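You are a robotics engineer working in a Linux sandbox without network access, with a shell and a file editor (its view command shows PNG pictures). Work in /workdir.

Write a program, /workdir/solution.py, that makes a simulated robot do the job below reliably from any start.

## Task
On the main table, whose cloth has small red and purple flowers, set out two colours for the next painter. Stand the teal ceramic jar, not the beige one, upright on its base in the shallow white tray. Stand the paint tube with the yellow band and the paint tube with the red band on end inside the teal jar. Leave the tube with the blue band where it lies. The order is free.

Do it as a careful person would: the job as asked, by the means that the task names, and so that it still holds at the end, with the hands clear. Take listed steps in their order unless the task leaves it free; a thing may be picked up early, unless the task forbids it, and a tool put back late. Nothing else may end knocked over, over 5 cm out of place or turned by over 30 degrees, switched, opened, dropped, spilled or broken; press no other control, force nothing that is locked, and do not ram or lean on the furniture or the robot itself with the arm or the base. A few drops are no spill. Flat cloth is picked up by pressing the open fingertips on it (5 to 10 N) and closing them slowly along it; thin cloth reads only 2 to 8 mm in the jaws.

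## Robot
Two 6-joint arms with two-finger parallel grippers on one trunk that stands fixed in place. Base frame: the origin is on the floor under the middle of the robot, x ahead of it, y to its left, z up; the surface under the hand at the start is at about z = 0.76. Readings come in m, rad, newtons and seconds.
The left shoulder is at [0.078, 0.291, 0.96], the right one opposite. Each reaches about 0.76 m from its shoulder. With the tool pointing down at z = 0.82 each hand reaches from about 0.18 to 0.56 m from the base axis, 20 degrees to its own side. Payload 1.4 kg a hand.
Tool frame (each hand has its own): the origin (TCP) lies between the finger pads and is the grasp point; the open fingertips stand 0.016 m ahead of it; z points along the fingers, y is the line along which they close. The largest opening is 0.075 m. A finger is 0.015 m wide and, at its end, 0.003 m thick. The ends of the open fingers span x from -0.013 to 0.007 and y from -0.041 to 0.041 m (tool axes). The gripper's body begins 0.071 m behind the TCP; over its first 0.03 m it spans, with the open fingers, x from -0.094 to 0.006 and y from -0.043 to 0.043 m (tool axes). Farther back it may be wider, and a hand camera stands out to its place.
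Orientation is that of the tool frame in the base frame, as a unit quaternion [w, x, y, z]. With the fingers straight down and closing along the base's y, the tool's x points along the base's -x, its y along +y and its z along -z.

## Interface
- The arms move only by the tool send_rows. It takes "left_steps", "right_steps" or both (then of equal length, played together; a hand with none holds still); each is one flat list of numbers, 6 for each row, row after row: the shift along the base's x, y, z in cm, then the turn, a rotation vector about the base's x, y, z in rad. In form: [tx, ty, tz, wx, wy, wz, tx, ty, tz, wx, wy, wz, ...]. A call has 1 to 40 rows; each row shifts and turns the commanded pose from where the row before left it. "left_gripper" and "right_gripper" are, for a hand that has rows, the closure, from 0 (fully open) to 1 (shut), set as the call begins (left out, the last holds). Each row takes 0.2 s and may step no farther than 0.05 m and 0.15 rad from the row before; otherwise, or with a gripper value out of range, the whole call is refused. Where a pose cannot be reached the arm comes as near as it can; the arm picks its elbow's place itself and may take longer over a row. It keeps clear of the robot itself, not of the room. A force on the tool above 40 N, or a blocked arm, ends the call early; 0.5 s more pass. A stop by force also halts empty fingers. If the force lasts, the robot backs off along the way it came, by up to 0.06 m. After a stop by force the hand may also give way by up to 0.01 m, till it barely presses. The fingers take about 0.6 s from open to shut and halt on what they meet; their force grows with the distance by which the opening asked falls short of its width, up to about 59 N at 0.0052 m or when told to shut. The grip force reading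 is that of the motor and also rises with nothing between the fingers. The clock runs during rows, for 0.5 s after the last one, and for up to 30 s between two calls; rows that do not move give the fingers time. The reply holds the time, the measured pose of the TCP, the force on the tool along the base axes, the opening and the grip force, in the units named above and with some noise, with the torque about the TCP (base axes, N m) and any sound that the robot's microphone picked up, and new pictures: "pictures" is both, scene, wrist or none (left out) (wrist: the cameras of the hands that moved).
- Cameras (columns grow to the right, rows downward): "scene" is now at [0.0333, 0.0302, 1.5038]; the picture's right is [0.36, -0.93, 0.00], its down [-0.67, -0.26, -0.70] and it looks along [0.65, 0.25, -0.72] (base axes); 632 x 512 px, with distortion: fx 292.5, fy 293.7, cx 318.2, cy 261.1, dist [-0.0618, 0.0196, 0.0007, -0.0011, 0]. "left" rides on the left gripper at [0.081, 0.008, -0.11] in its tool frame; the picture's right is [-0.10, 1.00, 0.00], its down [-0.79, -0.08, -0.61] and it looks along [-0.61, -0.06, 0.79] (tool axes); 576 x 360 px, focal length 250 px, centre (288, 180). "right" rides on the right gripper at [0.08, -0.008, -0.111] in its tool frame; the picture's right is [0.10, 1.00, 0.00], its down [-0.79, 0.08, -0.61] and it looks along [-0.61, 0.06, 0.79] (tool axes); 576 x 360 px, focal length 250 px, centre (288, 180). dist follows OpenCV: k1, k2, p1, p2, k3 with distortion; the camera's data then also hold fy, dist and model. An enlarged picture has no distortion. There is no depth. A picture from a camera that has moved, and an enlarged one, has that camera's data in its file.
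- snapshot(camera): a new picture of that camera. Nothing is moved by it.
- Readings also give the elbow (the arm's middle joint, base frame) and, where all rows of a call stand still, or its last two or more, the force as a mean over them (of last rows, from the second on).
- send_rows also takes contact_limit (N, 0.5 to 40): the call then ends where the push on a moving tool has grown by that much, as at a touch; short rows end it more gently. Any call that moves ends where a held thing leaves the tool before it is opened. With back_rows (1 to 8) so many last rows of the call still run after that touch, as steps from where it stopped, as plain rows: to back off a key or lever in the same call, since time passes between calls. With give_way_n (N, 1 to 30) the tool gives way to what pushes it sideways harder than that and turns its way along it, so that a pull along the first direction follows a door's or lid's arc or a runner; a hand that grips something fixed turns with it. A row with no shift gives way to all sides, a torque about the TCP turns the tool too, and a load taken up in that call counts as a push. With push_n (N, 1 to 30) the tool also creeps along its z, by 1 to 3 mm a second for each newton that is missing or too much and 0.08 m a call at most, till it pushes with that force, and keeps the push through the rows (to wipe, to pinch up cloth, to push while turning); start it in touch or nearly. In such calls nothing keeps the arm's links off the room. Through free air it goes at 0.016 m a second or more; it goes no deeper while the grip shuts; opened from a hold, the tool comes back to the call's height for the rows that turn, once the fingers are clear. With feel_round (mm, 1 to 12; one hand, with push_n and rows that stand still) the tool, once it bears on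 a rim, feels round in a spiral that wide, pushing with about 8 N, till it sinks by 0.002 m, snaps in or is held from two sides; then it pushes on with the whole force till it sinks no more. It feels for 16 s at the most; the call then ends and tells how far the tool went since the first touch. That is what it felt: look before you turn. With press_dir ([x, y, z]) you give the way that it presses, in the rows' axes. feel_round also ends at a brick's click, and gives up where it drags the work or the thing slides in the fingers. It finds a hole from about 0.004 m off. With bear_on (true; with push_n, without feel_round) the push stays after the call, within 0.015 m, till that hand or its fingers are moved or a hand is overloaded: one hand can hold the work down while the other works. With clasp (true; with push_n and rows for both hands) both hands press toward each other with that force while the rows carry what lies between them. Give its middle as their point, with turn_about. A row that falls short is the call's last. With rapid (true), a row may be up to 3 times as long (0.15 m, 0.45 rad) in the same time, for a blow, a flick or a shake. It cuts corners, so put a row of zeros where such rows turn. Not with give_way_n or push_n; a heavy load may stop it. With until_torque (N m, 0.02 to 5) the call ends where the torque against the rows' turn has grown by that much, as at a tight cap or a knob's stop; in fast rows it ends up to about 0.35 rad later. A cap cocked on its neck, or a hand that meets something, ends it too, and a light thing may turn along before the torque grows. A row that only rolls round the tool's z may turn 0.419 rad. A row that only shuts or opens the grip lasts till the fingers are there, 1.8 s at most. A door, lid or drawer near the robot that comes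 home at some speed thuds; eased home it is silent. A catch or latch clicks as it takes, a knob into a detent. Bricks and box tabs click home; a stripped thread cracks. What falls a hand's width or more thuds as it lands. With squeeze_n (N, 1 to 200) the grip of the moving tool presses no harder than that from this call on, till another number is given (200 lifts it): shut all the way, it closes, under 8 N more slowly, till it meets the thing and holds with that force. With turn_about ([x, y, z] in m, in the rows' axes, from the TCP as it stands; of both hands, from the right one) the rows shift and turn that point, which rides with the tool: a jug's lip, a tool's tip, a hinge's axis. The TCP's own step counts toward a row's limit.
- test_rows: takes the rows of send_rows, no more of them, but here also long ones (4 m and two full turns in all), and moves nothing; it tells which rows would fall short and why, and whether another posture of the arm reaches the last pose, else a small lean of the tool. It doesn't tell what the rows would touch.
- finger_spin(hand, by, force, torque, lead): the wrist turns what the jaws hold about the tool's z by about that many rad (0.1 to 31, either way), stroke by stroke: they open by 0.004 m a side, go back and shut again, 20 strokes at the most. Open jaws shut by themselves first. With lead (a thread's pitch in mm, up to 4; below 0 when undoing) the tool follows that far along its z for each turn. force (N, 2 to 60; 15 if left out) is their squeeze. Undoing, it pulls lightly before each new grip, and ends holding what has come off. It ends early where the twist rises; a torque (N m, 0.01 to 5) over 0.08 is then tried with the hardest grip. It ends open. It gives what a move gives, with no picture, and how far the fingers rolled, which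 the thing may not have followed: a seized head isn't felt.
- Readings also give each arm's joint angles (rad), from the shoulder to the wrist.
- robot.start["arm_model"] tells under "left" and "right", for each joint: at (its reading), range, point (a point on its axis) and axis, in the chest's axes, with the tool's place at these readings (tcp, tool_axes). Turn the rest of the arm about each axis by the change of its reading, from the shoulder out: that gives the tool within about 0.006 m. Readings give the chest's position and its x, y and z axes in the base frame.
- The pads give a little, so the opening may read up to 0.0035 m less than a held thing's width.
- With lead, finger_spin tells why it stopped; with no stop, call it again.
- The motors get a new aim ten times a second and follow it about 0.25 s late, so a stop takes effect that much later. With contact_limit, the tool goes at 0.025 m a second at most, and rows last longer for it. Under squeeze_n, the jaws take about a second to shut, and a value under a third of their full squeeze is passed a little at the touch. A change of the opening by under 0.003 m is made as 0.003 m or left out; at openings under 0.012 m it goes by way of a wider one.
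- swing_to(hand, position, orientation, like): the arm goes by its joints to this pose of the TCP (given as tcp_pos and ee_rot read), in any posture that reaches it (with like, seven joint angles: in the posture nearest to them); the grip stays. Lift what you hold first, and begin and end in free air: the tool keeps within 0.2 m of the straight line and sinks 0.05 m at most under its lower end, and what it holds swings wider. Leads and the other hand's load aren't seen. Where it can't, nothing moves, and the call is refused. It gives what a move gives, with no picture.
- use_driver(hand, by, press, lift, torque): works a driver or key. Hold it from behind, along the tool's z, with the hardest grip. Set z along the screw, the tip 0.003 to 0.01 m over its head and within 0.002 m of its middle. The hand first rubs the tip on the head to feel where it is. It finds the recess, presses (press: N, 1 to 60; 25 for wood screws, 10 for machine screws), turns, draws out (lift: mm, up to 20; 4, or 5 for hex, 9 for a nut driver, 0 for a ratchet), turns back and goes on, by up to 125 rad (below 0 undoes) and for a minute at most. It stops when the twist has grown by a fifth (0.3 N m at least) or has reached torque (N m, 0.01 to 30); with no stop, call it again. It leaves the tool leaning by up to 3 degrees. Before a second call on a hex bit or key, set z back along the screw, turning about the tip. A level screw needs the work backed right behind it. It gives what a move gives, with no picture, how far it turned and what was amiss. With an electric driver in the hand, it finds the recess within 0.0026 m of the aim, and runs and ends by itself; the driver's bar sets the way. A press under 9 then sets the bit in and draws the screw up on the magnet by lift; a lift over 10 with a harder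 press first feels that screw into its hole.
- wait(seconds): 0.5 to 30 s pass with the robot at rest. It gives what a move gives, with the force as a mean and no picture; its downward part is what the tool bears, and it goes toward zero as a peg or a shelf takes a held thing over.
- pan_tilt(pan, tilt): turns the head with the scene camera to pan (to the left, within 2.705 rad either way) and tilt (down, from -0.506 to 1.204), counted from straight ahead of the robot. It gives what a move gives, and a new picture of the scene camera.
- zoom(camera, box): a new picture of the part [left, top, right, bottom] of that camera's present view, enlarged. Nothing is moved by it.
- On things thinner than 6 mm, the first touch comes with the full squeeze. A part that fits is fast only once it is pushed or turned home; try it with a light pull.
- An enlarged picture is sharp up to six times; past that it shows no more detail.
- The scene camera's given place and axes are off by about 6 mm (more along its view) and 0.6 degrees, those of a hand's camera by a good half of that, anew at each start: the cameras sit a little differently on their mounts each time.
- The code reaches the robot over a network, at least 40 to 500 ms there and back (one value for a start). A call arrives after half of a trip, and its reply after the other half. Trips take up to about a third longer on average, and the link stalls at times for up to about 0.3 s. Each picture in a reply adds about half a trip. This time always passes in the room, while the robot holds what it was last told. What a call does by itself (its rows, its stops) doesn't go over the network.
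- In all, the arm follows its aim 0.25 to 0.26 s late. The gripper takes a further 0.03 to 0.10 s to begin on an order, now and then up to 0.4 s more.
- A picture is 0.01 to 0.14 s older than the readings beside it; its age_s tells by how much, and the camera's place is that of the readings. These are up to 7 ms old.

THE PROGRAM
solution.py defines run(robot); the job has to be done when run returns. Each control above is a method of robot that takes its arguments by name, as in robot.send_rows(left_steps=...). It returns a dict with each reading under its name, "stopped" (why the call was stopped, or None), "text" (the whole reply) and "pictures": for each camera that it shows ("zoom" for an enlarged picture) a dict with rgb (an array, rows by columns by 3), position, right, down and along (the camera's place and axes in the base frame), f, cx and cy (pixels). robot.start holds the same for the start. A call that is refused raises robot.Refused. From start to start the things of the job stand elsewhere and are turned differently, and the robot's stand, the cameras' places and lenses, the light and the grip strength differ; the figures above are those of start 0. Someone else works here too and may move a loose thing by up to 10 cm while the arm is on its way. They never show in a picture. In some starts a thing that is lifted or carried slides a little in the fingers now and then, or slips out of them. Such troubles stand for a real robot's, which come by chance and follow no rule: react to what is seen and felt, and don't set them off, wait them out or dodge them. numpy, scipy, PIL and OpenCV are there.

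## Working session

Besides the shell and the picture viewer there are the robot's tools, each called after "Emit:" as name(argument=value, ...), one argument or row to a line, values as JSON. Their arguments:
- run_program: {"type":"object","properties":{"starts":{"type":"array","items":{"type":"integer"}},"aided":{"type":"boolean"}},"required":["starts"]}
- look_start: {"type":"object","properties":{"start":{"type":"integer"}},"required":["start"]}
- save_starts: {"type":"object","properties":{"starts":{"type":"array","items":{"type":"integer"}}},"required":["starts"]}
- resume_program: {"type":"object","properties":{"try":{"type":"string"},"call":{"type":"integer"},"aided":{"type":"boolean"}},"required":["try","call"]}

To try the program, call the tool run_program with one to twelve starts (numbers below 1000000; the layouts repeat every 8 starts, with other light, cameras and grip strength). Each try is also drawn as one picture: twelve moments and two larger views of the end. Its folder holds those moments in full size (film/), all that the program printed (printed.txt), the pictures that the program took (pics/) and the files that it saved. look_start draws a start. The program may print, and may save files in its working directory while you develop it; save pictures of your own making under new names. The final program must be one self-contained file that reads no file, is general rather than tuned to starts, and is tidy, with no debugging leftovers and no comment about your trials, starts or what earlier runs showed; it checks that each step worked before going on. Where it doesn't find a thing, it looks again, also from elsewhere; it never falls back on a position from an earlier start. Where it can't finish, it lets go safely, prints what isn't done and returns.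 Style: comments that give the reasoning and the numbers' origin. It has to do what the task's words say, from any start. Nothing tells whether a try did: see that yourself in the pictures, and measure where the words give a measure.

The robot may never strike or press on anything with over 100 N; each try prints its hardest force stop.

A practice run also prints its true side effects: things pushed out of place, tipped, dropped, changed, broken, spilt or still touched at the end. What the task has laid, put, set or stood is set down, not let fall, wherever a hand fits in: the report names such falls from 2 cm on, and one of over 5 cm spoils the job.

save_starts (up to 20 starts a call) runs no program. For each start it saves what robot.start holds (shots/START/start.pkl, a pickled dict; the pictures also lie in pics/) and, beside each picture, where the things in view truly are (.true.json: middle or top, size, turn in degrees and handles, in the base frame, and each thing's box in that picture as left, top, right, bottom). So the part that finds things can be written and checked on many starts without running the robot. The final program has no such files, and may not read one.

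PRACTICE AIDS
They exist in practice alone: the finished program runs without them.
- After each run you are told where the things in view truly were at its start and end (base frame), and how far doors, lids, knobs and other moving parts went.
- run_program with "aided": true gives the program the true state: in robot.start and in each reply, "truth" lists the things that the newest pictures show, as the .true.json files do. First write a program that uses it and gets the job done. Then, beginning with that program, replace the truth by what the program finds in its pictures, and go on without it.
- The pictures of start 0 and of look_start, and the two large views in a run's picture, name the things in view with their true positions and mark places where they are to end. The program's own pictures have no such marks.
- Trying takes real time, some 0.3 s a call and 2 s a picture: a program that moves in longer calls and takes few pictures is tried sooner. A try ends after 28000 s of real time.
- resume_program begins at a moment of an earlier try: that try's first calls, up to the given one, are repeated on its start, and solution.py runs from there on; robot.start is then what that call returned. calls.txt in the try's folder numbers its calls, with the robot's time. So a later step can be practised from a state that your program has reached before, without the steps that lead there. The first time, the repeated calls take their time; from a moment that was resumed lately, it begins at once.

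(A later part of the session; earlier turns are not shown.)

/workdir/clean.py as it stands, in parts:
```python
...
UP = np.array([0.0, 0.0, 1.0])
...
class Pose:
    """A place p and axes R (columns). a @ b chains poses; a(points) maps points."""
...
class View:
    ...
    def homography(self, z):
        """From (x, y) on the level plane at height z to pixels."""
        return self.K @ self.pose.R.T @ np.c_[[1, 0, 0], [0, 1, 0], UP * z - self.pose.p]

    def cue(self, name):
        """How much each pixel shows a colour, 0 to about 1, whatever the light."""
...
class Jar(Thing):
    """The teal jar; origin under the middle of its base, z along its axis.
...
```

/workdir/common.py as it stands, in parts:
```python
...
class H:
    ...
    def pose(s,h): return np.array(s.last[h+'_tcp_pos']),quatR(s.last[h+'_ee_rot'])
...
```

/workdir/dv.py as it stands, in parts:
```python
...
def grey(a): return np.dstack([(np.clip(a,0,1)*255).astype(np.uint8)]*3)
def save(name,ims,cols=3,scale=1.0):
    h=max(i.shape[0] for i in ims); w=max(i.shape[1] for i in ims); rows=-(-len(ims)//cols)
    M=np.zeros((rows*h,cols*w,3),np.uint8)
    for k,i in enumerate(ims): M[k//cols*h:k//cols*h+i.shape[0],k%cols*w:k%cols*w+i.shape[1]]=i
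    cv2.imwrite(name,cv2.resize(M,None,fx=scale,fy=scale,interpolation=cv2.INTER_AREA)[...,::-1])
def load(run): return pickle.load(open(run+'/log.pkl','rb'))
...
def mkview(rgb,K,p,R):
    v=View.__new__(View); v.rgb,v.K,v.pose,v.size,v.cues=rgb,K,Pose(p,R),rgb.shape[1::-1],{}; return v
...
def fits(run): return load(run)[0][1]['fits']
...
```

```bash
cd /workdir; sed -n 1,330p src/e_job.py
```

```text
# ---------------------------------------------------------------- the job

CRADLE = 0.033    # the opening that takes its shoulder in, with 5 mm to spare on each side
LEAN = deg(5)     # of a tube as it is let go, so that it tips to a known side
GAP = 0.012       # under it then: any deeper, and the fingers would fill the jar's mouth
STEPS = 14        # the job takes three steps; the others are for setbacks


class Job(Body):

    def __init__(self, robot):
        self.jar, self.tray = Jar(), Tray()
        self.tubes = [Tube("yellow"), Tube("red")]
        super().__init__(robot, [self.jar, self.tray, *self.tubes, Tube("blue")])
        self.inside = set()        # the tubes that stand in the jar

    # ------------------------------------------------------------ looking

    def park(self, *arms):
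        """Beside the robot and high, the hands hide nothing of the table from the head."""
        goals = {arm: Pose([0.25, 0.47 * arm.sign, 1.0], tool_axes(0.7 * arm.sign, 0.25))
                 for arm in arms or self.arms}
        for arm, goal in goals.items():
            if norm(goal.p - arm.tool().p) > 0.05:
                self.travel({arm: goal})

    def table_views(self):
        """Four enlarged pictures, of about 1 mm a pixel, cover all that the arms reach."""
        return [self.scene(np.array([x, y, TABLE]), 0.31)
                for x, y in ((0.75, 0.17), (0.75, -0.25), (0.38, 0.17), (0.38, -0.22))]

    def in_tray(self, point, margin=0.0):
        """Whether a point lies over the tray's floor, by a margin."""
        return self.tray.pose is not None and np.all(
            np.abs(self.tray.pose.inv()(point)[:2]) < Tray.INSIDE - margin)

    def resting(self, thing, pose):
        """The like pose in which the thing rests on the cloth, or on the tray's floor."""
        thing.pose = thing.level(pose)
        raised = thing is not self.tray and self.in_tray(thing.middle())
        return thing.pose.moved(UP * Tray.FLOOR * raised)

    def search(self, thing, views):
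        """Finds a thing that rests on the table or in the tray; its pose is None if it is not."""
        last, found = thing.pose, [(0.0, None)]
        for view in views:
            if last is not None and view.shows(view.project(last.p), 40):
                thing.pose = self.resting(thing, last)
                found.append((thing.fit([view], ON_TABLE), thing.pose))
        if max(f[0] for f in found) < 0.6:
            for view in views:
                for guess in thing.guesses(view):
                    thing.pose = self.resting(thing, guess)
                    if view.shows(view.project(thing.middle())):
                        found.append((thing.fit([view], ON_TABLE, thing.SEARCH), thing.pose))
        thing.quality, thing.pose = max(found, key=lambda f: f[0])
        if thing.quality < 0.42:
            thing.pose = None
        return thing.pose is not None

    def survey(self, views):
        """Finds all the things, and maps the cloth between them."""
        for thing in [self.tray, *(t for t in self.things if t is not self.tray)]:
            if thing not in [arm.load for arm in self.arms]:
                self.search(thing, views)
        self.cloth = Cloth(views)
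        for thing in self.things:
            if thing.pose is not None:
                self.cloth.cut_out(views[0], thing.pose(thing.corners()))
        print("  survey", *[f"{t.name[:3]} {(1000*t.middle()).round()} {np.degrees(bearing(t.pose.R[:,0])):.0f} {t.quality:.2f};" for t in self.things if t.pose is not None])

    def calibrate(self):
        """Maps the cloth, and finds by it the errors of the cameras' mounts and of the arms."""
        self.park()
        self.turn_head(0.0, 0.9)
        views = self.table_views()
        self.survey(views)
        shots = []
        looks = {arm: [View(self.robot.start["pictures"][arm.side])] for arm in self.arms}
        for x, y, z, azimuth, tilt in ((0.36, 0.17, 0.97, -0.3, 0.0), (0.45, 0.13, 0.97, -0.2, 0.55)):
            self.travel({arm: Pose([x, y * arm.sign, z], tool_axes(azimuth * arm.sign, tilt))
                         for arm in self.arms}, left_gripper=0.0, right_gripper=0.0)
            self.note(self.robot.wait(seconds=0.5))
            for arm in self.arms:
                view = self.hand_view(arm)
                looks[arm].append(view)
                if view.matches:
                    shots.append((arm, arm.reading, arm.q, view))
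        for arm in self.arms:
            arm.fit_mount(looks[arm])
            arm.sightings = []

        # Seen from a head that leans other than it is said to, the map is skewed, and the
        # hands' pictures do not quite fit it. The lean that makes them fit is the true one.
        eye, starts = self.overview.pose.p, [shot[3].pose for shot in shots]

        def misfit(x):
            gaps = [x[:2] / 0.02]
            for (*_, view), start, step in zip(shots, starts, x[2:].reshape(-1, 6)):
                view.pose = start.plus(step)
                rays = (view.matches[0] - eye) @ turn([x[0], x[1], 0]).T
                points = eye + rays * (TABLE - eye[2]) / rays[:, 2:]
                gaps.append((view.project(points) - view.matches[1]).ravel())
            return np.concatenate(gaps)

        x = least_squares(misfit, np.zeros(2 + 6 * len(shots)), loss="cauchy", f_scale=0.5,
                          x_scale=0.002).x
        misfit(x)
        self.correct_scene(views, [0, 0, 0, x[0], x[1], 0])
        # The head's height sets the map's scale; the tray's known size gives it.
        scale = 1.0
        if self.search(self.tray, views):
            best = min(views, key=lambda v: norm(v.project(self.tray.middle()) - np.divide(v.size, 2)))
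            scale = np.clip(self.tray.seen_scale(best) or 1.0, 0.97, 1.03)
        below = np.array([eye[0], eye[1], TABLE])
        self.correct_scene(views, [*((eye - below) * (1 / scale - 1)), 0, 0, 0])
        for arm, reading, q, view in shots:
            arm.sighted(Pose(below + (view.pose.p - below) / scale, view.pose.R), reading, q)
        self.survey(views)
        print("  scene", np.degrees(x[:2]).round(2), round(scale, 4), len(shots))

    def correct_scene(self, views, step):
        self.scene_error += step
        for view in views + [self.overview]:
            view.pose = view.pose.plus(np.array(step))

    def look_from_hands(self, thing):
        """Looks for a thing that the head does not see, with the hands' cameras."""
        for arm in self.arms:
            for x, y, azimuth in ((0.36, 0.15, -0.3), (0.45, 0.38, -0.3), (0.5, 0.02, 0.1)):
                self.travel({arm: Pose([x, y * arm.sign, 0.99], tool_axes(azimuth * arm.sign, 0.2))})
                if self.search(thing, [self.hand_view(arm)]):
                    self.park(arm)
                    return True
            self.park(arm)
        return False

    def nearest_arm(self, *things):
        return min(self.arms, key=lambda arm: max(arm.distance(t.pose.p) for t in things))

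    def other(self, arm):
        return self.arms[arm is self.arms[0]]

    def count_tubes(self):
        """Looks down into the jar and counts the caps; the bands are hidden from there."""
        jar, arm = self.jar, self.nearest_arm(self.jar)
        mouth = jar.pose(UP * Jar.HEIGHT)
        azimuth = arm.azimuth(mouth)
        # The camera looks past the fingers, so only a hand rolled aside lets it look down.
        R = tool_axes(azimuth, deg(30), deg(15) * arm.sign) @ turn(UP * deg(90) * arm.sign)
        eye = mouth + UP * 0.19 - 0.03 * heading(azimuth)
        self.travel({arm: Pose(eye - R @ arm.mount.p, R)}, **arm.opening(OPEN))
        view = self.hand_closeup(arm, self.hand_view(arm), mouth, 0.09)
        self.park(arm)
        jar.fit([view], ON_TABLE, 0.01)
        print("  peek", jar.quality)
        return len(self.inside)

    # ------------------------------------------------------------ the jar

    def rim_grip(self, arm, doubt):
        """The pose that pinches the jar's wall at one side, and its depth under the rim.

        The jar is wider than the fingers open, so one finger goes into it. The farther off
        it stands, the flatter the hand has to lie. The fingers' straight edges then dip under
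        the rim along a chord, which has to be short enough for the inner one to fit the curve.
        doubt: by how much the arm may reach farther than it seems so far.
        """
        mouth, offset = self.jar.pose(UP * Jar.HEIGHT), Jar.TOP - 0.004
        azimuth = arm.azimuth(mouth) + arm.sign * np.arcsin(offset / arm.distance(mouth))
        ahead = heading(azimuth)
        # From near to far: the tilt, the chord's ends past and before the wall's widest place, and
        # the elbow's least bend. Tips over 17 mm short of that place ride over the rim as they shut.
        stages = [(40, 0.011, 0.014, 0.8), (52, 0.017, 0.021, 0.8), (62, 0.017, 0.021, 0.8),
                  (65, 0.014, 0.023, 0.62), (75, 0.002, 0.03, 0.62), (76, -0.012, 0.037, 0.62),
                  (77, -0.012, 0.037, 0.48), (77, -0.017, 0.04, 0.48)]
        for tilt, past, before, bend in np.vstack([np.linspace(a, b, 8)
                                                   for a, b in zip(stages, stages[1:])]):
            depth = (past + before) / np.tan(deg(tilt))
            corner = mouth + arm.sign * offset * np.cross(UP, ahead) + past * ahead - UP * depth
            R = tool_axes(azimuth, deg(tilt))
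            grip = Pose(corner - R @ TIP_CORNER, R)
            if arm.reaches(grip, bend):
                break
        print("  tilt", round(tilt), round(past, 4), round(bend, 2), depth.round(4))
        if not arm.reaches(grip.moved(-doubt * ahead), bend):
            raise Retry("the jar is out of reach")
        return grip, depth

    def steer_by_jar(self, arm, doubt):
        """Takes the hand's true place from the jar: a flat hand's camera sees no cloth."""
        view, jar = self.hand_view(arm), self.jar
        known = jar.pose
        quality = jar.fit([view], (doubt, doubt, doubt / 2, 0, 0, 0), doubt)
        shift, jar.pose = known.p - jar.pose.p, known
        print("  jar seen", round(quality, 2), np.round(1000 * shift, 1), bool(view.matches), arm.q[2])
        if quality < 0.5 or norm(shift) > 0.03:
            raise Retry("the jar is not where it was")
        arm.sighted(view.pose.moved(shift), arm.reading, arm.q)

    def pinch_jar(self, arm):
        """Shuts the fingers on the jar's wall. Returns how deep they are under the rim."""
        grip, depth = self.rim_grip(arm, 0.025)
        back = -heading(arm.azimuth(grip.p))
        # The first look is with a hand steep enough for its camera to show the whole jar.
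        steeper = max(np.arccos(-grip.R[2, 2]) - deg(55), 0) * np.cross(back, UP)
        self.travel({arm: grip.moved(UP * 0.045 + back * 0.1, steeper)}, **arm.opening(0.045))
        for above, short, within in ((0.02, 0.06, 0.008), (0.014, 0.0, 0.005)):
            self.steer_by_jar(arm, 0.02)
            grip, depth = self.rim_grip(arm, 0.02)
            self.settle(arm, grip.moved(UP * (depth + above) + back * short), within)
        self.steer_by_jar(arm, 0.012)
        grip, depth = self.rim_grip(arm, 0.003)
        for _ in range(3):
            self.settle(arm, grip, 0.003, step=0.006, tries=3)
            self.steer_by_jar(arm, 0.006)
            miss = grip.p - arm.tool().p
            print("  miss", (1000 * miss).round(1))
            if norm(miss) < 0.007 and miss[2] > -depth / 4:
                break
        self.grip(arm, 0)
        print("  width", arm.width, arm.grip_force)
        if not 0.001 < arm.width < 0.02:
            raise Retry("the fingers missed the jar's wall")
        return depth

    def drag_jar(self, arm):
        """Draws the jar 4 cm nearer, with its foot all but off the cloth; else it would tip."""
        back, start = -heading(arm.azimuth(arm.tool().p)), arm.tool()
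        for way, lift in ((0.015, 0.008), (0.04, 0.008), (0.04, 0.002)):
            self.settle(arm, start.moved(back * way + UP * lift), 0.003, step=0.005, tries=3)
        self.grip(arm, 0.03)
        self.rise(arm, 0.05)

    def see_held_jar(self, arm):
        """The hand's camera tells how the jar hangs in the fingers, the head's where both are."""
        jar, view = self.jar, self.hand_view(arm)
        jar.pose = before = arm.tool() @ arm.hold
        if jar.fit([view], (0.005, 0.005, 0.005, 0.1, 0.1, 0), 0.014) > 0.5:
            arm.take(jar)
        print("  held", round(jar.quality, 2), (1000 * jar.pose.minus(before)).round(), arm.width)
        jar.pose = before = arm.tool() @ arm.hold
        scene = self.scene(jar.pose.p, 0.19)
        if jar.fit([scene], (0.02, 0.02, 0.001, 0.03, 0.03, 0), 0.02) > 0.5:
            arm.sighted(jar.pose @ arm.hold.inv() @ arm.mount, arm.reading, arm.q)
        print("  head", round(jar.quality, 2), (1000 * jar.pose.minus(before)).round(), jar.pose.p, jar.pose.R[:, 2])
        return scene

    def jar_goal(self, arm, spot):
        """The tool's pose at which the held jar stands upright at a spot."""
        now = arm.tool() @ arm.hold
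        swing = turn(UP * (arm.azimuth(spot) - arm.azimuth(now.p)))
        return Pose(spot, swing @ aligning(now.R[:, 2], UP) @ now.R) @ arm.hold.inv()

    def set_jar_down(self, arm, spot):
        goal = self.jar_goal(arm, spot)
        self.settle(arm, goal.moved(UP * 0.012), 0.005, step=0.008, tries=3)
        self.line(arm, goal, 0.004)
        # As the joints unwind the hand sinks, till the jar's whole weight is on its base.
        self.bear(arm, -Jar.WEIGHT)
        print("  down", (1000 * arm.tool().minus(goal)).round())
        self.jar.pose, arm.load = arm.tool() @ arm.hold, None
        self.grip(arm, 0.03)
        self.rise(arm, 0.06)

    def move_jar(self):
        tray, arm = self.tray, self.nearest_arm(self.jar, self.tray)
        # The jar's weight levers it out of a shallow hold, such as a stretched arm has to take.
        if self.pinch_jar(arm) < 0.012:
            return self.drag_jar(arm)
        arm.take(self.jar)
        self.bear(arm, Jar.WEIGHT)
        self.jar_home = self.jar.pose.p
        # The base has to clear the tray's rim, though the arm droops by 2 cm on its way.
        height = Tray.HEIGHT + 0.03
        self.rise(arm, height)
        self.see_held_jar(arm)
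        self.rise(arm, TABLE + height - self.jar.pose.p[2])
        for _ in range(3):
            self.settle(arm, self.jar_goal(arm, tray.pose(UP * height)), 0.008, 0.015, tries=3)
            known = tray.pose
            if not self.search(tray, [self.see_held_jar(arm)]):
                tray.pose = known
                if not self.search(tray, self.table_views()):
                    raise Retry("the tray is not where it was")
            print("  tray", tray.quality, tray.pose.p)
            if norm(tray.pose.p - known.p) < 0.02:
                break
        self.set_jar_down(arm, tray.pose(UP * Tray.FLOOR))

    # ------------------------------------------------------------ the tubes

    @staticmethod
    def tube_grip(tube, tilt, side, reverse, opening):
        """The pose that takes a lying tube by its band, where it balances.

        The fingers go as deep as leaves their lowest corner 2 mm above the tube's underside.
        None, if they then do not get past its axis.
        """
        R = tool_axes(bearing(-tube.pose.R[:, 0]) + np.pi * reverse, tilt, side)
        drop = -((finger_points(opening) - [0, 0, TIP[2]]) @ R[2]).min()
        bite = (0.007 - drop) / -R[2, 2]
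        return Pose(tube.middle() - R @ [0, 0, TIP[2] - bite], R) if bite > 0 else None

    def choose_tube_grip(self, arm, tube, reverse):
        """The plainest grip that is in reach and clear of other things, and its clearance."""
        best = (0.0, None)
        angles = itertools.product(np.arange(-12, 45, 4), np.arange(-18, 19, 6))
        for tilt, side in deg(sorted(angles, key=lambda a: abs(a[0] - 14) + 2.5 * abs(a[1]))):
            for opening in (0.044, 0.034):
                style = (tilt, side, reverse, opening)
                grip = self.tube_grip(tube, *style)
                if grip is None:
                    continue
                if not (arm.reaches(grip, 0.75) and arm.reaches(grip.moved(UP * 0.07), 0.5)):
                    break
                gap = self.clearance(grip(np.vstack([finger_points(opening), BODY])), [tube])
                if gap > 0.005:
                    return gap, style
                best = max(best, (gap, style), key=lambda b: b[0])
        return best

    def pick_tube(self, arm, tube, style):
        print("  style", arm.side, np.degrees(style[:2]).round(), style[2:])
        self.travel({arm: self.tube_grip(tube, *style).moved(UP * 0.07)}, **arm.opening(style[3]))

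        def aim():
            before, whole = tube.middle(), self.hand_view(arm)
            quality = tube.fit([self.hand_closeup(arm, whole, before, 0.07)], ON_TABLE)
            print("  tube seen", round(quality, 2), np.round(1000 * (tube.middle() - before), 1), bool(whole.matches))
```

```bash
cd /workdir; sed -n 331,620p src/e_job.py; cat src/z_dev.py mk.sh dv.py t30.py
```

```text
            if quality < 0.35:
                raise Retry(f"the {tube.name} is not where it was")
            return self.tube_grip(tube, *style)

        self.settle(arm, aim().moved(UP * 0.026), 0.0025, 0.008)
        self.home_in(arm, aim, 0.002)
        self.pinch(arm, tube, 0.0285)      # the band is 28 mm wide at its far edge
        self.rise(arm, 0.06)

    def see_held_tube(self, arm):
        """Fits the tube in the air, to the pictures of the head and of the hand that holds it."""
        tube, whole = arm.load, self.hand_view(arm)
        tube.pose = before = arm.tool() @ arm.hold
        views = [self.scene(tube.middle(), 0.08), self.hand_closeup(arm, whole, tube.middle(), 0.09)]
        found = [(0.0, before)]
        # It may have slid along its axis, or swung about the line between the pads.
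        for swing, slide in itertools.product(deg([0, -20, 20]), (0, -0.012, 0.012)):
            pivot = Pose(TIP) @ Pose(R=turn([0, swing, 0])) @ Pose(-TIP)
            tube.pose = arm.tool() @ pivot @ arm.hold @ Pose([slide, 0, 0])
            tube.fit(views, (0.01, 0.01, 0.01, 0.15, 0.15, 0.15), 0.012)
            if abs(arm.off_middle(tube)) < 0.005:
                found.append((tube.quality, tube.pose))
                if tube.quality > 0.6:
                    break
        quality, tube.pose = max(found, key=lambda f: f[0])
        change = tube.pose.minus(before)
        print("  in air", round(quality, 2), len(found), np.round(1000 * change[:3], 1), np.round(np.degrees(change[3:]), 1), bool(whole.matches), arm.width, arm.grip_force, (1000 * arm.off_middle(tube)).round(1))
        if quality < 0.45:
            arm.sure = False
            raise Retry(f"the {tube.name} is not as it should be in the fingers")
        arm.take(tube)
        return whole

    def lay_tube(self, arm, picker):
        """Lays the held tube on the free cloth before the robot, pointing away from picker.

        Held by its end it has to go down aslant and on edge, or the hand would meet the table.
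        """
        tube, hand = arm.load, np.vstack([finger_points(0.04), BODY])
        spots = [np.array([x, y, 0]) for y in (-0.04, 0.04, -0.12, 0.12) for x in (0.39, 0.43)]
        for (slope, roll), swing, spot in itertools.product(
                deg([(0, 0), (8, 0), (-8, 0), (16, 90), (16, -90), (30, 90), (30, -90)]),
                deg([0, 30, -30, 60, -60, 90, -90, 135, -135, 180]), spots):
            pose = (tube.lying(spot, picker.azimuth(spot) + np.pi + swing)
                    @ Pose(R=turn([0, -slope, 0]) @ turn([roll, 0, 0])))
            pose = pose.moved(UP * (TABLE + 0.002 - pose(tube.corners())[:, 2].min()))
            goal = pose @ arm.hold.inv()
            if (goal(hand)[:, 2].min() > TABLE and arm.reaches(goal)
                    and arm.reaches(goal.moved(UP * 0.06))
                    and self.clearance(goal(arm.points_at_risk())) > 0.025):
                break
        else:
            raise Retry(f"there is no room to lay the {tube.name} down")
        print("  lay", np.degrees([slope, roll, swing]).round(), spot)
        self.travel({arm: goal.moved(UP * 0.06)})
        self.hand_view(arm)
        self.settle(arm, goal, 0.003, step=0.008, tries=3)
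        tube.pose, arm.load = pose, None
        self.grip(arm, 0.04)
        self.back_off(arm)

    @staticmethod
    def shoulder_grip(rake, flip, short=0.0):
        """The pose, in the tube's frame, that holds it from the cap's end, 12 mm past the shoulder.

        One finger is under the tube and one on top; flip (1 or -1) tells which. On the thinner
        cap or crimp the fingers' squeeze would not be held to its limit.
        """
        R = np.c_[[0, -flip, 0], flip * UP, [-1, 0, 0]] @ turn([0, -rake, 0])
        # The hand is so high that the lower finger all but touches the shoulder.
        return Pose([Tube.SHOULDER - 0.012 + short, 0, CRADLE / 2 - Tube.RADIUS - 0.001] - R @ TIP, R)

    def offer(self, giver, taker):
        """A pose of the tube, aslant on its crimp, that suits both arms, and the taker's grip.

        Raked by 25 degrees the fingers fit the jar's mouth best; a far jar asks for more.
        """
        spot = self.jar.pose(UP * 0.09)
        for rake in deg(np.arange(25, 44, 2)):
            R = tool_axes(taker.azimuth(spot), rake)
            if taker.reaches(Pose(spot - R @ TIP, R), 0.7):
                break
        giving_hand = giver.hold.inv()(np.vstack([finger_points(0.046), BODY]))
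        for flip in (taker.sign, -taker.sign):
            grip = self.shoulder_grip(rake, flip)
            gap = cKDTree(giving_hand).query(grip(BODY))[0].min()
            print("  hands", flip, gap)
            if gap < 0.015:
                continue
            hands = np.vstack([giving_hand, grip(np.vstack([finger_points(CRADLE), BODY]))])
            for slope, swing, x, y in itertools.product(deg([28, 36]), (0.0, 0.4, -0.4),
                                                        (0.42, 0.37), (-0.04, 0.04, -0.12)):
                foot = np.array([x, y * taker.sign, TABLE + Tube.REST * np.cos(slope)])
                yaw = taker.azimuth(foot) + np.pi + swing
                pose = Pose(foot, turn(UP * yaw) @ turn([0, -slope, 0]))
                if (self.clearance(pose(hands)) > 0.03 and pose(hands)[:, 2].min() > TABLE + 0.015
                        and giver.reaches(pose @ giver.hold.inv(), 0.8)
                        and all(taker.reaches(pose @ self.shoulder_grip(rake, flip, short), 0.8)
                                for short in (0, 0.07))):
                    print("  offer", np.degrees([rake, slope]).round(), flip, swing, x, y)
                    return pose, (rake, flip)
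        return None

    def hand_over(self, giver, taker, offered, style):
        """The other hand takes the tube from its end: only so does it reach the jar's floor.

        Two hands' squeezes together would burst it. So the giver leans it from the cloth onto
        the taker's lower finger, and lets go before the taker shuts.
        """
        tube = giver.load
        self.travel({giver: offered.moved(UP * 0.035) @ giver.hold.inv()})

        self.see_held_tube(giver)
        for _ in range(4):
            self.settle(giver, offered @ giver.hold.inv(), 0.0015, 0.008, tries=3)
            self.see_held_tube(giver)
            print("  foot", (1000 * (tube.pose.p - offered.p)).round(1))
            if tube.pose.p[2] - offered.p[2] < 0.0015:
                break
            offered = Pose([*tube.pose.p[:2], offered.p[2] - 0.0005], tube.pose.R)
        leaning = tube.pose

        def cradle(short=0.0):
            # The giver hides the band from this side; the cap shows a shift, but no turn.
            tube.pose, whole = leaning, self.hand_view(taker)
            tube.fit([self.hand_closeup(taker, whole, tube.pose([Tube.SHOULDER, 0, 0]), 0.06)],
                     (0.002, 0.002, 0.002, 0, 0, 0), 0.006)
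            print("  cap", round(tube.quality, 2), (1000 * (tube.pose.p - leaning.p)).round(1), bool(whole.matches))
            return tube.pose @ self.shoulder_grip(*style, short)

        self.travel({taker: leaning @ self.shoulder_grip(*style, 0.07)}, **taker.opening(CRADLE))
        self.settle(taker, cradle(0.038), 0.002, 0.008)
        self.home_in(taker, cradle, 0.002)
        giver.load = None
        self.grip(giver, 0.046)
        self.pinch(taker, tube, 2 * Tube.RADIUS + 0.002)
        self.back_off(giver)
        self.park(giver)
        self.rise(taker, 0.04)

    def hanging(self, arm, foot, lean):
        """The tool's pose that has the held tube's flat end at foot, and its cap to one side.

        High up, where the arm's reach is shorter, the cap has to lean to the robot as well.
        """
        azimuth = arm.azimuth(foot)
        for back in deg(np.arange(0, 30, 2)):
            R = tool_axes(azimuth, deg(25))
            axis = turn(UP * azimuth) @ [-np.tan(back), np.tan(lean), 1]
            R = aligning(R @ arm.hold.R[:, 0], axis) @ R
            pose = Pose(foot - R @ arm.hold.p, R)
            if arm.reaches(pose, 0.7):
                return pose
        raise Retry("the jar is out of reach")

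    def into_jar(self, arm, height):
        """The tool's pose on the way down into the jar, with the tube so high above its floor.

        At the end the fingers are in the middle of the mouth. The first tube, let go, tips to
        the left wall; the second leans more, so that its foot comes down beside the first's.
        """
        lean = LEAN * (2 if self.inside else 1)
        foot = self.jar.pose(UP * (Jar.FLOOR + GAP))
        points = np.vstack([finger_points(arm.width + 0.005), arm.hold(arm.load.corners())])
        points = self.hanging(arm, foot, lean)(points) - self.jar.pose.p
        points = points[points[:, 2] < Jar.HEIGHT + 0.003]
        shifts = np.array(list(itertools.product(*[np.arange(-0.025, 0.025, 0.001)] * 2, [0])))
        excess = norm((points + shifts[:, None])[..., :2], axis=2) - self.jar.radius(points[:, 2])
        return self.hanging(arm, foot + shifts[excess.max(1).argmin()] + UP * (height - GAP), lean)

    def insert(self, arm):
        tube, jar = arm.load, self.jar
        self.see_held_tube(arm)
        self.travel({arm: self.into_jar(arm, Jar.HEIGHT + 0.035)})
        for height, within in ((Jar.HEIGHT + 0.008, 0.006), (0.07, 0.003), (0.04, 0.002), (GAP, 0.003)):
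            known = jar.pose
            view = self.see_held_tube(arm) if height > 0.05 else self.hand_view(arm)
            quality = jar.fit([view], ON_TABLE, 0.01)
            print("  jar", round(quality, 2), (1000 * (jar.pose.p - known.p)).round(1), bool(view.matches))
            if quality < 0.25:
                raise Retry("the jar is not where it was")
            print("  miss", self.settle(arm, self.into_jar(arm, height), within, 0.008, tries=3), arm.q[2])
        self.hand_view(arm)
        print("  foot", (1000 * jar.pose.inv()((arm.tool() @ arm.hold).p)).round(1))
        print("  hold", (1000 * arm.hold([Tube.SHOULDER, 0, 0])).round(1), arm.hold.R[:, 0])
        self.inside.add(tube)
        tube.pose = arm.load = None
        self.grip(arm, arm.width + 0.005)
        self.rise(arm, 0.07, 0.008)

    def fetch_tube(self, tube):
        """Picks a tube up as the handover needs it; failing that, in any way that is open."""
        taker = self.nearest_arm(self.jar)
        best = (0.0, None, None)
        for arm, reverse in itertools.product((self.other(taker), taker), (False, True)):
            gap, style = self.choose_tube_grip(arm, tube, reverse)
            best = max(best, (gap, style, arm), key=lambda b: b[0])
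            if gap > 0.004:
                break
        _, style, arm = best
        if style is None:
            raise Retry(f"no hand can get at the {tube.name}")
        self.pick_tube(arm, tube, style)
        return arm

    def stand_tube(self, holder):
        """Brings the held tube into the jar, or else lays it where it can be gripped better."""
        taker = self.nearest_arm(self.jar)
        giver = self.other(taker)
        if not holder.sure:
            return self.lay_tube(holder, giver)
        by_its_end = holder.hold.R[2, 0] < -0.7
        if not by_its_end:
            offer = holder is giver and self.offer(giver, taker)
            if not offer:
                return self.lay_tube(holder, giver)
            self.hand_over(giver, taker, *offer)
            holder = taker
        self.insert(holder)

    # ------------------------------------------------------------ the whole

    def step(self):
        """Looks at the table and does the next thing. True if there is nothing left to do."""
        self.park()
        self.survey(self.table_views())
        for thing in (self.tray, self.jar):
            if thing.pose is None and not self.look_from_hands(thing):
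                raise Retry(f"the {thing.name} is not to be seen")
        holder = next((arm for arm in self.arms if arm.load), None)
        if holder:
            return self.stand_tube(holder)
        if not self.in_tray(self.jar.pose.p, Jar.FOOT):
            return self.move_jar()
        self.inside = {tube for tube in self.inside if tube.pose is None}
        gone = [tube for tube in self.tubes if tube.pose is None]
        if gone and self.count_tubes() >= len(gone):
            self.inside = set(gone)
        left = [tube for tube in self.tubes if tube not in self.inside]
        for tube in sorted(left, key=lambda t: t.pose is None):
            if tube.pose is None and not self.look_from_hands(tube):
                raise Retry(f"the {tube.name} is not to be seen")
            return self.stand_tube(self.fetch_tube(tube))
        return True

    def recover(self):
        """After a setback: notes what has been lost, sets the jar down, and frees the hands."""
        self.note(self.robot.wait(seconds=1.0))
        for arm in self.arms:
            print("  recover", arm.side, arm.load and arm.load.name, arm.width, arm.tool().p)
            if arm.load and not arm.holds():
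                arm.load.pose = arm.load = None
        for arm in self.arms:
            if arm.load is self.jar:
                self.set_jar_down(arm, self.jar_home)
            elif not arm.load and arm.width < 0.03:
                self.grip(arm, 0.035)
        for arm in sorted(self.arms, key=lambda arm: arm.load is not None):
            if not arm.load and norm(arm.tool().p - self.other(arm).tool().p) < 0.12:
                self.back_off(arm)
                self.park(arm)
            elif arm.tool().p[2] < TABLE + Jar.HEIGHT + 0.04:
                self.rise(arm, 0.07)

    def work(self):
        self.calibrate()
        failed = False
        for _ in range(STEPS):
            try:
                if failed:
                    self.recover()
                failed = False
                if self.step():
                    print("Done: the teal jar stands in the tray, with both tubes in it.")
                    self.scene(self.jar.middle(), 0.1)
                    return
            except (Retry, self.robot.Refused) as trouble:
                print("Setback:", trouble)
                failed = True
        print("Not done")


def run(robot):
    Job(robot).work()


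_run = run
def run(robot):
    import pickle, traceback, sys, io
    np.set_printoptions(precision=4, suppress=True, linewidth=150)
    old = pickle.load(open(f"/workdir/runs/{RESUME[0]}/log.pkl", "rb"))[:RESUME[1] + 1] if RESUME else []
    log = [("start", {}, old[0][2] if old else robot.start)]
    class Rec:
        start = log[0][2]; Refused = robot.Refused
        def __getattr__(self, name):
            def call(**kw):
                if len(log) < len(old):
                    assert old[len(log)][0] == name, (len(log), name)
                    r = old[len(log)][2]
                else: r = getattr(robot, name)(**kw)
                log.append((name, kw, r)); return r
            return call
    fits = []; plain = Thing.fit
    def fit(self, views, slack, search=0.008):
        b = self.pose; q = plain(self, views, slack, search)
        fits.append(dict(call=len(log) - 1, name=self.name, views=[(v.rgb, v.K, v.pose.p, v.pose.R) for v in views], before=(b.p, b.R), after=(self.pose.p, self.pose.R), slack=slack, search=search, q=q, by=sys._getframe(1).f_code.co_name))
        return q
    Thing.fit = fit
    calibrate = Job.calibrate
    def skipping(self):
        calibrate(self)
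        while RESUME and RESUME[2] and len(log) < len(old):
            name, kw, r = old[len(log)]; log.append((name, kw, r))
            if "left_width" in r: self.note(r)
            for arm in self.arms:
                for row in np.reshape(kw.get(arm.side + "_steps", []), (-1, 6)):
                    arm.command = arm.command.plus(row / [100, 100, 100, 1, 1, 1])
                    if r["stopped"] or "out of reach" in r["text"]: arm.command = arm.reading
    Job.calibrate = skipping
    out = sys.stdout; buf = io.StringIO()
    class Tee:
        def write(self, s): buf.write(s if s != "\n" else f"   [{len(log)-1}]\n")
        def flush(self): pass
    sys.stdout = Tee()
    try: _run(Rec())
    except Exception as e: print("  ", [f"{f.name}:{f.lineno}" for f in traceback.extract_tb(e.__traceback__)]); print(repr(e))
    sys.stdout = out
    open("out.txt", "w").write(buf.getvalue()); log[0][1]["fits"] = fits; pickle.dump(log, open("log.pkl", "wb"))
    print("\n".join(l for l in buf.getvalue().split("\n") if not l.startswith("  ") )[-700:])
cd /workdir; cat src/[a-e]_*.py > clean.py
if [ "$1" = final ]; then cp clean.py solution.py
else cat clean.py src/z_dev.py > solution.py
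  if [ "$1" = resume ]; then echo "RESUME = ('$2', $3, ${4:-0})" >> solution.py; else echo "RESUME = None" >> solution.py; fi
  if [ -n "$EXTRA" ]; then cat $EXTRA >> solution.py; fi
fi; python3 -c "import solution"
import pickle,numpy as np,cv2
import clean as S
from clean import *
np.set_printoptions(precision=4,suppress=True,linewidth=190)
def draw(view,things,im=None,col=(255,0,255)):
    im=view.rgb.copy() if im is None else im
    for t in things:
        if t.pose is None: continue
        if isinstance(t,Tray): L=[t.rim(25)[0]]
        else: L=[o[1][o[2]] for o in t.outlines(view)]
        if isinstance(t,Tube): L.append(t.section(0))
        for P in L:
            for u,v in view.project(t.pose(P)): cv2.circle(im,(int(round(u*4)),int(round(v*4))),3,col,-1,shift=2)
    return im
def grey(a): return np.dstack([(np.clip(a,0,1)*255).astype(np.uint8)]*3)
def save(name,ims,cols=3,scale=1.0):
    h=max(i.shape[0] for i in ims); w=max(i.shape[1] for i in ims); rows=-(-len(ims)//cols)
    M=np.zeros((rows*h,cols*w,3),np.uint8)
    for k,i in enumerate(ims): M[k//cols*h:k//cols*h+i.shape[0],k%cols*w:k%cols*w+i.shape[1]]=i
    cv2.imwrite(name,cv2.resize(M,None,fx=scale,fy=scale,interpolation=cv2.INTER_AREA)[...,::-1])
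def load(run): return pickle.load(open(run+'/log.pkl','rb'))
def pic(L,i):
    p=L[i][2]['pictures']; return View(p[list(p)[0]])
class Replay:
    Refused=RuntimeError
    def __init__(s,L): s.L=L; s.start=L[0][2]; s.i=0
    def __getattr__(s,name):
        def call(**kw):
            s.i+=1
            if s.i>=len(s.L) or s.L[s.i][0]!=name: raise StopIteration(f'{s.i} {name}')
            return s.L[s.i][2]
        return call
def calibrated(L):
    J=Job(Replay(L)); J.calibrate(); return J
def sview(J,L,i):
    p=L[i][2]['pictures']; return J.scene_view(p[list(p)[0]])
def mkview(rgb,K,p,R):
    v=View.__new__(View); v.rgb,v.K,v.pose,v.size,v.cues=rgb,K,Pose(p,R),rgb.shape[1::-1],{}; return v
def mkthing(name): return Jar() if 'jar' in name else Tray() if 'tray' in name else Tube(name.split()[0])
def fits(run): return load(run)[0][1]['fits']
def showfit(f,k=-1):
    v=mkview(*f['views'][k]); t=mkthing(f['name']); t.pose=Pose(*f['before']); im=draw(v,[t],col=(255,255,0)); t.pose=Pose(*f['after']); return draw(v,[t],im)
from dv import *
import sys
def capscore(view, jar):
    # top view of the plane of the shoulders, 0.5 mm a cell
    centre = jar.pose(UP*(Jar.FLOOR+0.097))
    cells=np.array([[0.0005,0,centre[0]-0.05],[0,0.0005,centre[1]-0.05],[0,0,1]])
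    g=cv2.warpPerspective(view.cue("white"), view.homography(centre[2])@cells,(200,200),flags=cv2.INTER_LINEAR|cv2.WARP_INVERSE_MAP)
    return g
L=load('runs/040_start1'); J=Job(Replay(L))
import io,contextlib
views=[]
o=Job.hand_closeup
def hc(self,arm,whole,point,half):
    v=o(self,arm,whole,point,half)
    if self.robot.i in (113,176): views.append((v,copy.copy(self.jar)))
    return v
Job.hand_closeup=hc
with contextlib.redirect_stdout(io.StringIO()): J.work()
ims=[]
for v,j in views:
    g=capscore(v,j); ims.append(grey(g))
    r=np.hypot(*np.mgrid[-24:25,-24:25])*0.5
    lg=np.log(g+0.05)
    disc=(r<5.5); rg=(r>8)&(r<10.5)
    s=cv2.filter2D(lg,-1,rg/rg.sum()-disc/disc.sum())
    ims.append(grey(s))
    print(s.max())
save('m.png',ims,4,1.6)
ims=[]
for v,j in views:
    g=capscore(v,j); ims.append(grey(g))
    lg=np.log(cv2.GaussianBlur(g,(0,0),0.7)+0.05)
    yy,xx=np.mgrid[:200,:200].astype(np.float32)
    best=[]
    for rad in (12.5,14):
        sc=[]
        for a in np.linspace(0,2*np.pi,24,endpoint=False):
            f=lambda r: cv2.remap(lg,xx+np.float32(r*np.cos(a)),yy+np.float32(r*np.sin(a)),cv2.INTER_LINEAR)
            sc.append(np.clip((f(rad+3)-f(rad-1))/0.3,-1,1))
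        best.append(np.mean(sc,0))
    s=np.max(best,0)
    ims.append(grey(s))
    for k in range(4):
        _,m,_,p=cv2.minMaxLoc(s); print(round(m,2),p,end=' '); cv2.circle(s,p,24,0,-1)
    print()
save('m.png',ims,4,1.6)
```

```bash
cd /workdir; ls runs | tr '\n' ' ' | tail -c 2500; echo; cat > t40.py <<'E'
from dv import *
import glob,os,pickle
D=[]
for r in sorted(glob.glob('runs/0[4-7]*_start*')):
    if not os.path.exists(r+'/log.pkl'): continue
    try: F=fits(r)
    except Exception as e: continue
    k=0
    for f in F:
        if f['by']=='count_tubes': D.append((r,k,f)); k+=1
    if k: print(r,k)
pickle.dump(D,open('peeks.pkl','wb')); print(len(D))
E
python3 t40.py
```

```text
002_start0 003_start2 004_start0 004_start1 004_start4 004_start7 005_start3 006_start0 007_start1 008_start1 009_start1 010_start1 011_start1 012_start1 013_start1 014_start1 015_start1 016_start1 017_start1 018_start1 019_start1 020_start1 021_start1 022_start1 023_start1 024_start1 025_start1 026_start1 027_start1 028_start1 029_start1 030_start1 031_start1 032_start1 033_start1 034_start1 035_start1 036_start1 037_start1 038_start1 039_start1 040_start1 041_start0 041_start2 041_start3 041_start4 041_start5 041_start6 042_start2 043_start0 044_start2 045_start2 046_start2 046_start6 047_start10 047_start11 047_start12 047_start14 047_start8 047_start9 048_start14 049_start14 050_start14 051_start14 052_start14 053_start14 054_start14 055_start14 056_start14 057_start13 057_start14 057_start3 057_start8 058_start14 059_start14 060_start14 061_start14 062_start14 063_start14 064_start14 065_start14 066_start14 067_start14 068_start14 069_start14 070_start13 070_start14 070_start15 070_start16 070_start3 070_start8 071_start13 072_start13 073_start13 074_start13 075_start13 076_start13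 
runs/047_start10 2
runs/047_start11 2
runs/047_start12 2
runs/047_start14 2
runs/047_start9 2
runs/057_start13 2
runs/057_start14 6
runs/057_start8 2
runs/070_start14 2
runs/070_start15 2
runs/070_start16 2
runs/070_start3 2
runs/070_start8 3
31
```

```bash
cd /workdir; cat > t41.py <<'E'
from dv import *
D=pickle.load(open('peeks.pkl','rb'))
def top(view,jar):
    centre = jar.pose(UP*(Jar.FLOOR+0.097))
    cells=np.array([[0.0005,0,centre[0]-0.05],[0,0.0005,centre[1]-0.05],[0,0,1]])
    return cv2.warpPerspective(view.cue("white"), view.homography(centre[2])@cells,(200,200),flags=cv2.INTER_LINEAR|cv2.WARP_INVERSE_MAP)
ims=[]
for r,k,f in D:
    v=mkview(*f['views'][0]); j=Jar(); j.pose=Pose(*f['after'])
    g=top(v,j)
    lg=np.log(cv2.GaussianBlur(g,(0,0),0.7)+0.05)
    yy,xx=np.mgrid[:200,:200].astype(np.float32)
    best=[]
    for rad in (12.5,14):
        sc=[]
        for a in np.linspace(0,2*np.pi,24,endpoint=False):
            F=lambda r: cv2.remap(lg,xx+np.float32(r*np.cos(a)),yy+np.float32(r*np.sin(a)),cv2.INTER_LINEAR)
            sc.append(np.clip((F(rad+3)-F(rad-1))/0.3,-1,1))
        best.append(np.mean(sc,0))
    s=np.max(best,0)*(np.hypot(xx-100,yy-100)<80)
    im=grey(g*1.6); print(r[5:],k,round(f['q'],2),end=': ')
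    for n in range(4):
        _,m,_,p=cv2.minMaxLoc(s); print(f'{m:.2f}({g[p[1],p[0]]:.2f})',end=' '); cv2.circle(s,p,24,0,-1)
        if m>0.3: cv2.circle(im,p,3,(255,0,0),-1)
    print(); ims.append(im)
save('m.png',ims,8,1.0)
E
python3 t41.py
```

```text
047_start10 0 0.34: 0.86(0.02) 0.79(0.07) 0.73(0.01) 0.60(0.09) 
047_start10 1 0.33: 0.83(0.02) 0.75(0.16) 0.74(0.07) 0.74(0.05) 
047_start11 0 0.35: 0.80(0.01) 0.79(0.01) 0.73(0.01) 0.68(0.01) 
047_start11 1 0.38: 0.85(0.02) 0.76(0.02) 0.70(0.05) 0.69(0.06) 
047_start12 0 0.38: 0.89(0.01) 0.65(0.06) 0.64(0.07) 0.61(0.11) 
047_start12 1 0.39: 0.99(0.17) 0.83(0.02) 0.76(0.07) 0.74(0.04) 
047_start14 0 0.34: 0.91(0.04) 0.80(0.00) 0.64(0.00) 0.60(0.08) 
047_start14 1 0.35: 0.82(0.04) 0.75(0.04) 0.68(0.15) 0.64(0.08) 
047_start9 0 0.4: 0.90(0.04) 0.70(0.01) 0.63(0.09) 0.62(0.04) 
047_start9 1 0.39: 0.82(0.02) 0.75(0.06) 0.70(0.10) 0.58(0.13) 
057_start13 0 0.42: 0.87(0.02) 0.63(0.09) 0.61(0.12) 0.59(0.14) 
057_start13 1 0.38: 0.84(0.04) 0.71(0.01) 0.69(0.13) 0.66(0.11) 
057_start14 0 0.37: 0.93(0.04) 0.70(0.10) 0.65(0.12) 0.61(0.20) 
057_start14 1 0.39: 0.95(0.04) 0.78(0.09) 0.67(0.11) 0.60(0.18) 
057_start14 2 0.51: 0.96(0.11) 0.79(0.09) 0.67(0.04) 0.62(0.13) 
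057_start14 3 0.55: 0.95(0.13) 0.71(0.09) 0.64(0.05) 0.59(0.13) 
057_start14 4 0.5: 0.97(0.12) 0.72(0.10) 0.63(0.05) 0.61(0.11) 
057_start14 5 0.34: 0.94(0.05) 0.72(0.11) 0.64(0.12) 0.61(0.09) 
057_start8 0 0.39: 0.78(0.01) 0.77(0.02) 0.76(0.01) 0.65(0.12) 
057_start8 1 0.37: 0.78(0.05) 0.77(0.02) 0.77(0.06) 0.76(0.08) 
070_start14 0 0.37: 0.83(0.03) 0.67(0.06) 0.64(0.05) 0.63(0.13) 
070_start14 1 0.4: 0.87(0.02) 0.75(0.04) 0.70(0.08) 0.62(0.13) 
070_start15 0 0.4: 1.00(0.11) 0.76(0.09) 0.65(0.01) 0.60(0.13) 
070_start15 1 0.41: 1.00(0.12) 0.96(0.16) 0.74(0.09) 0.74(0.07) 
070_start16 0 0.38: 0.85(0.02) 0.74(0.02) 0.74(0.02) 0.67(0.09) 
070_start16 1 0.37: 0.86(0.02) 0.79(0.04) 0.66(0.11) 0.64(0.16) 
070_start3 0 0.42: 0.85(0.06) 0.60(0.14) 0.58(0.13) 0.57(0.07) 
070_start3 1 0.4: 0.86(0.06) 0.76(0.17) 0.70(0.12) 0.68(0.01) 
070_start8 0 0.4: 0.80(0.02) 0.64(0.13) 0.63(0.11) 0.60(0.07) 
070_start8 1 0.43: 0.82(0.01) 0.63(0.11) 0.63(0.12) 0.57(0.07) 
070_start8 2 0.4: 0.85(0.15) 0.84(0.02) 0.75(0.05) 0.72(0.07) 
```

View /workdir/m.png

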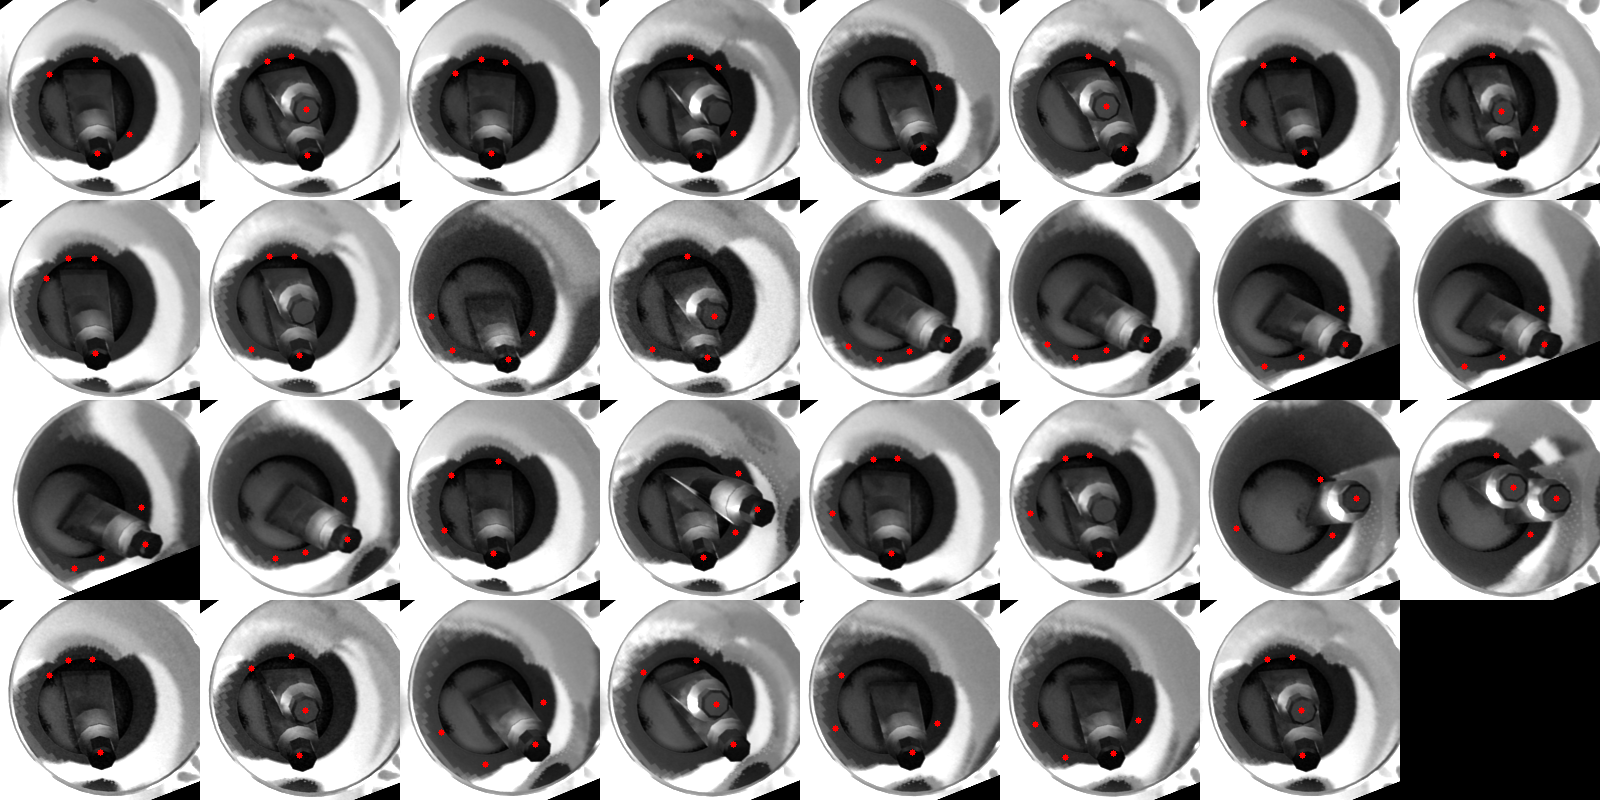

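```bash
cd /workdir; cat > t42.py <<'E'
from dv import *
D=pickle.load(open('peeks.pkl','rb'))
def top(view,jar,im):
    centre = jar.pose(UP*(Jar.FLOOR+0.097))
    cells=np.array([[0.0004,0,centre[0]-0.05],[0,0.0004,centre[1]-0.05],[0,0,1]])
    return cv2.warpPerspective(im, view.homography(centre[2])@cells,(250,250),flags=cv2.INTER_LINEAR|cv2.WARP_INVERSE_MAP)
ims=[]
for n,(r,k,f) in enumerate(D):
    if n in (13,14,15,16,17): continue
    v=mkview(*f['views'][0]); j=Jar(); j.pose=Pose(*f['after'])
    g=top(v,j,v.rgb).astype(np.float32)/255
    ims.append((g**0.5*255).astype(np.uint8))
save('m.png',ims[:24],6,1.0)
E
python3 t42.py
```

```text
(no output)
```

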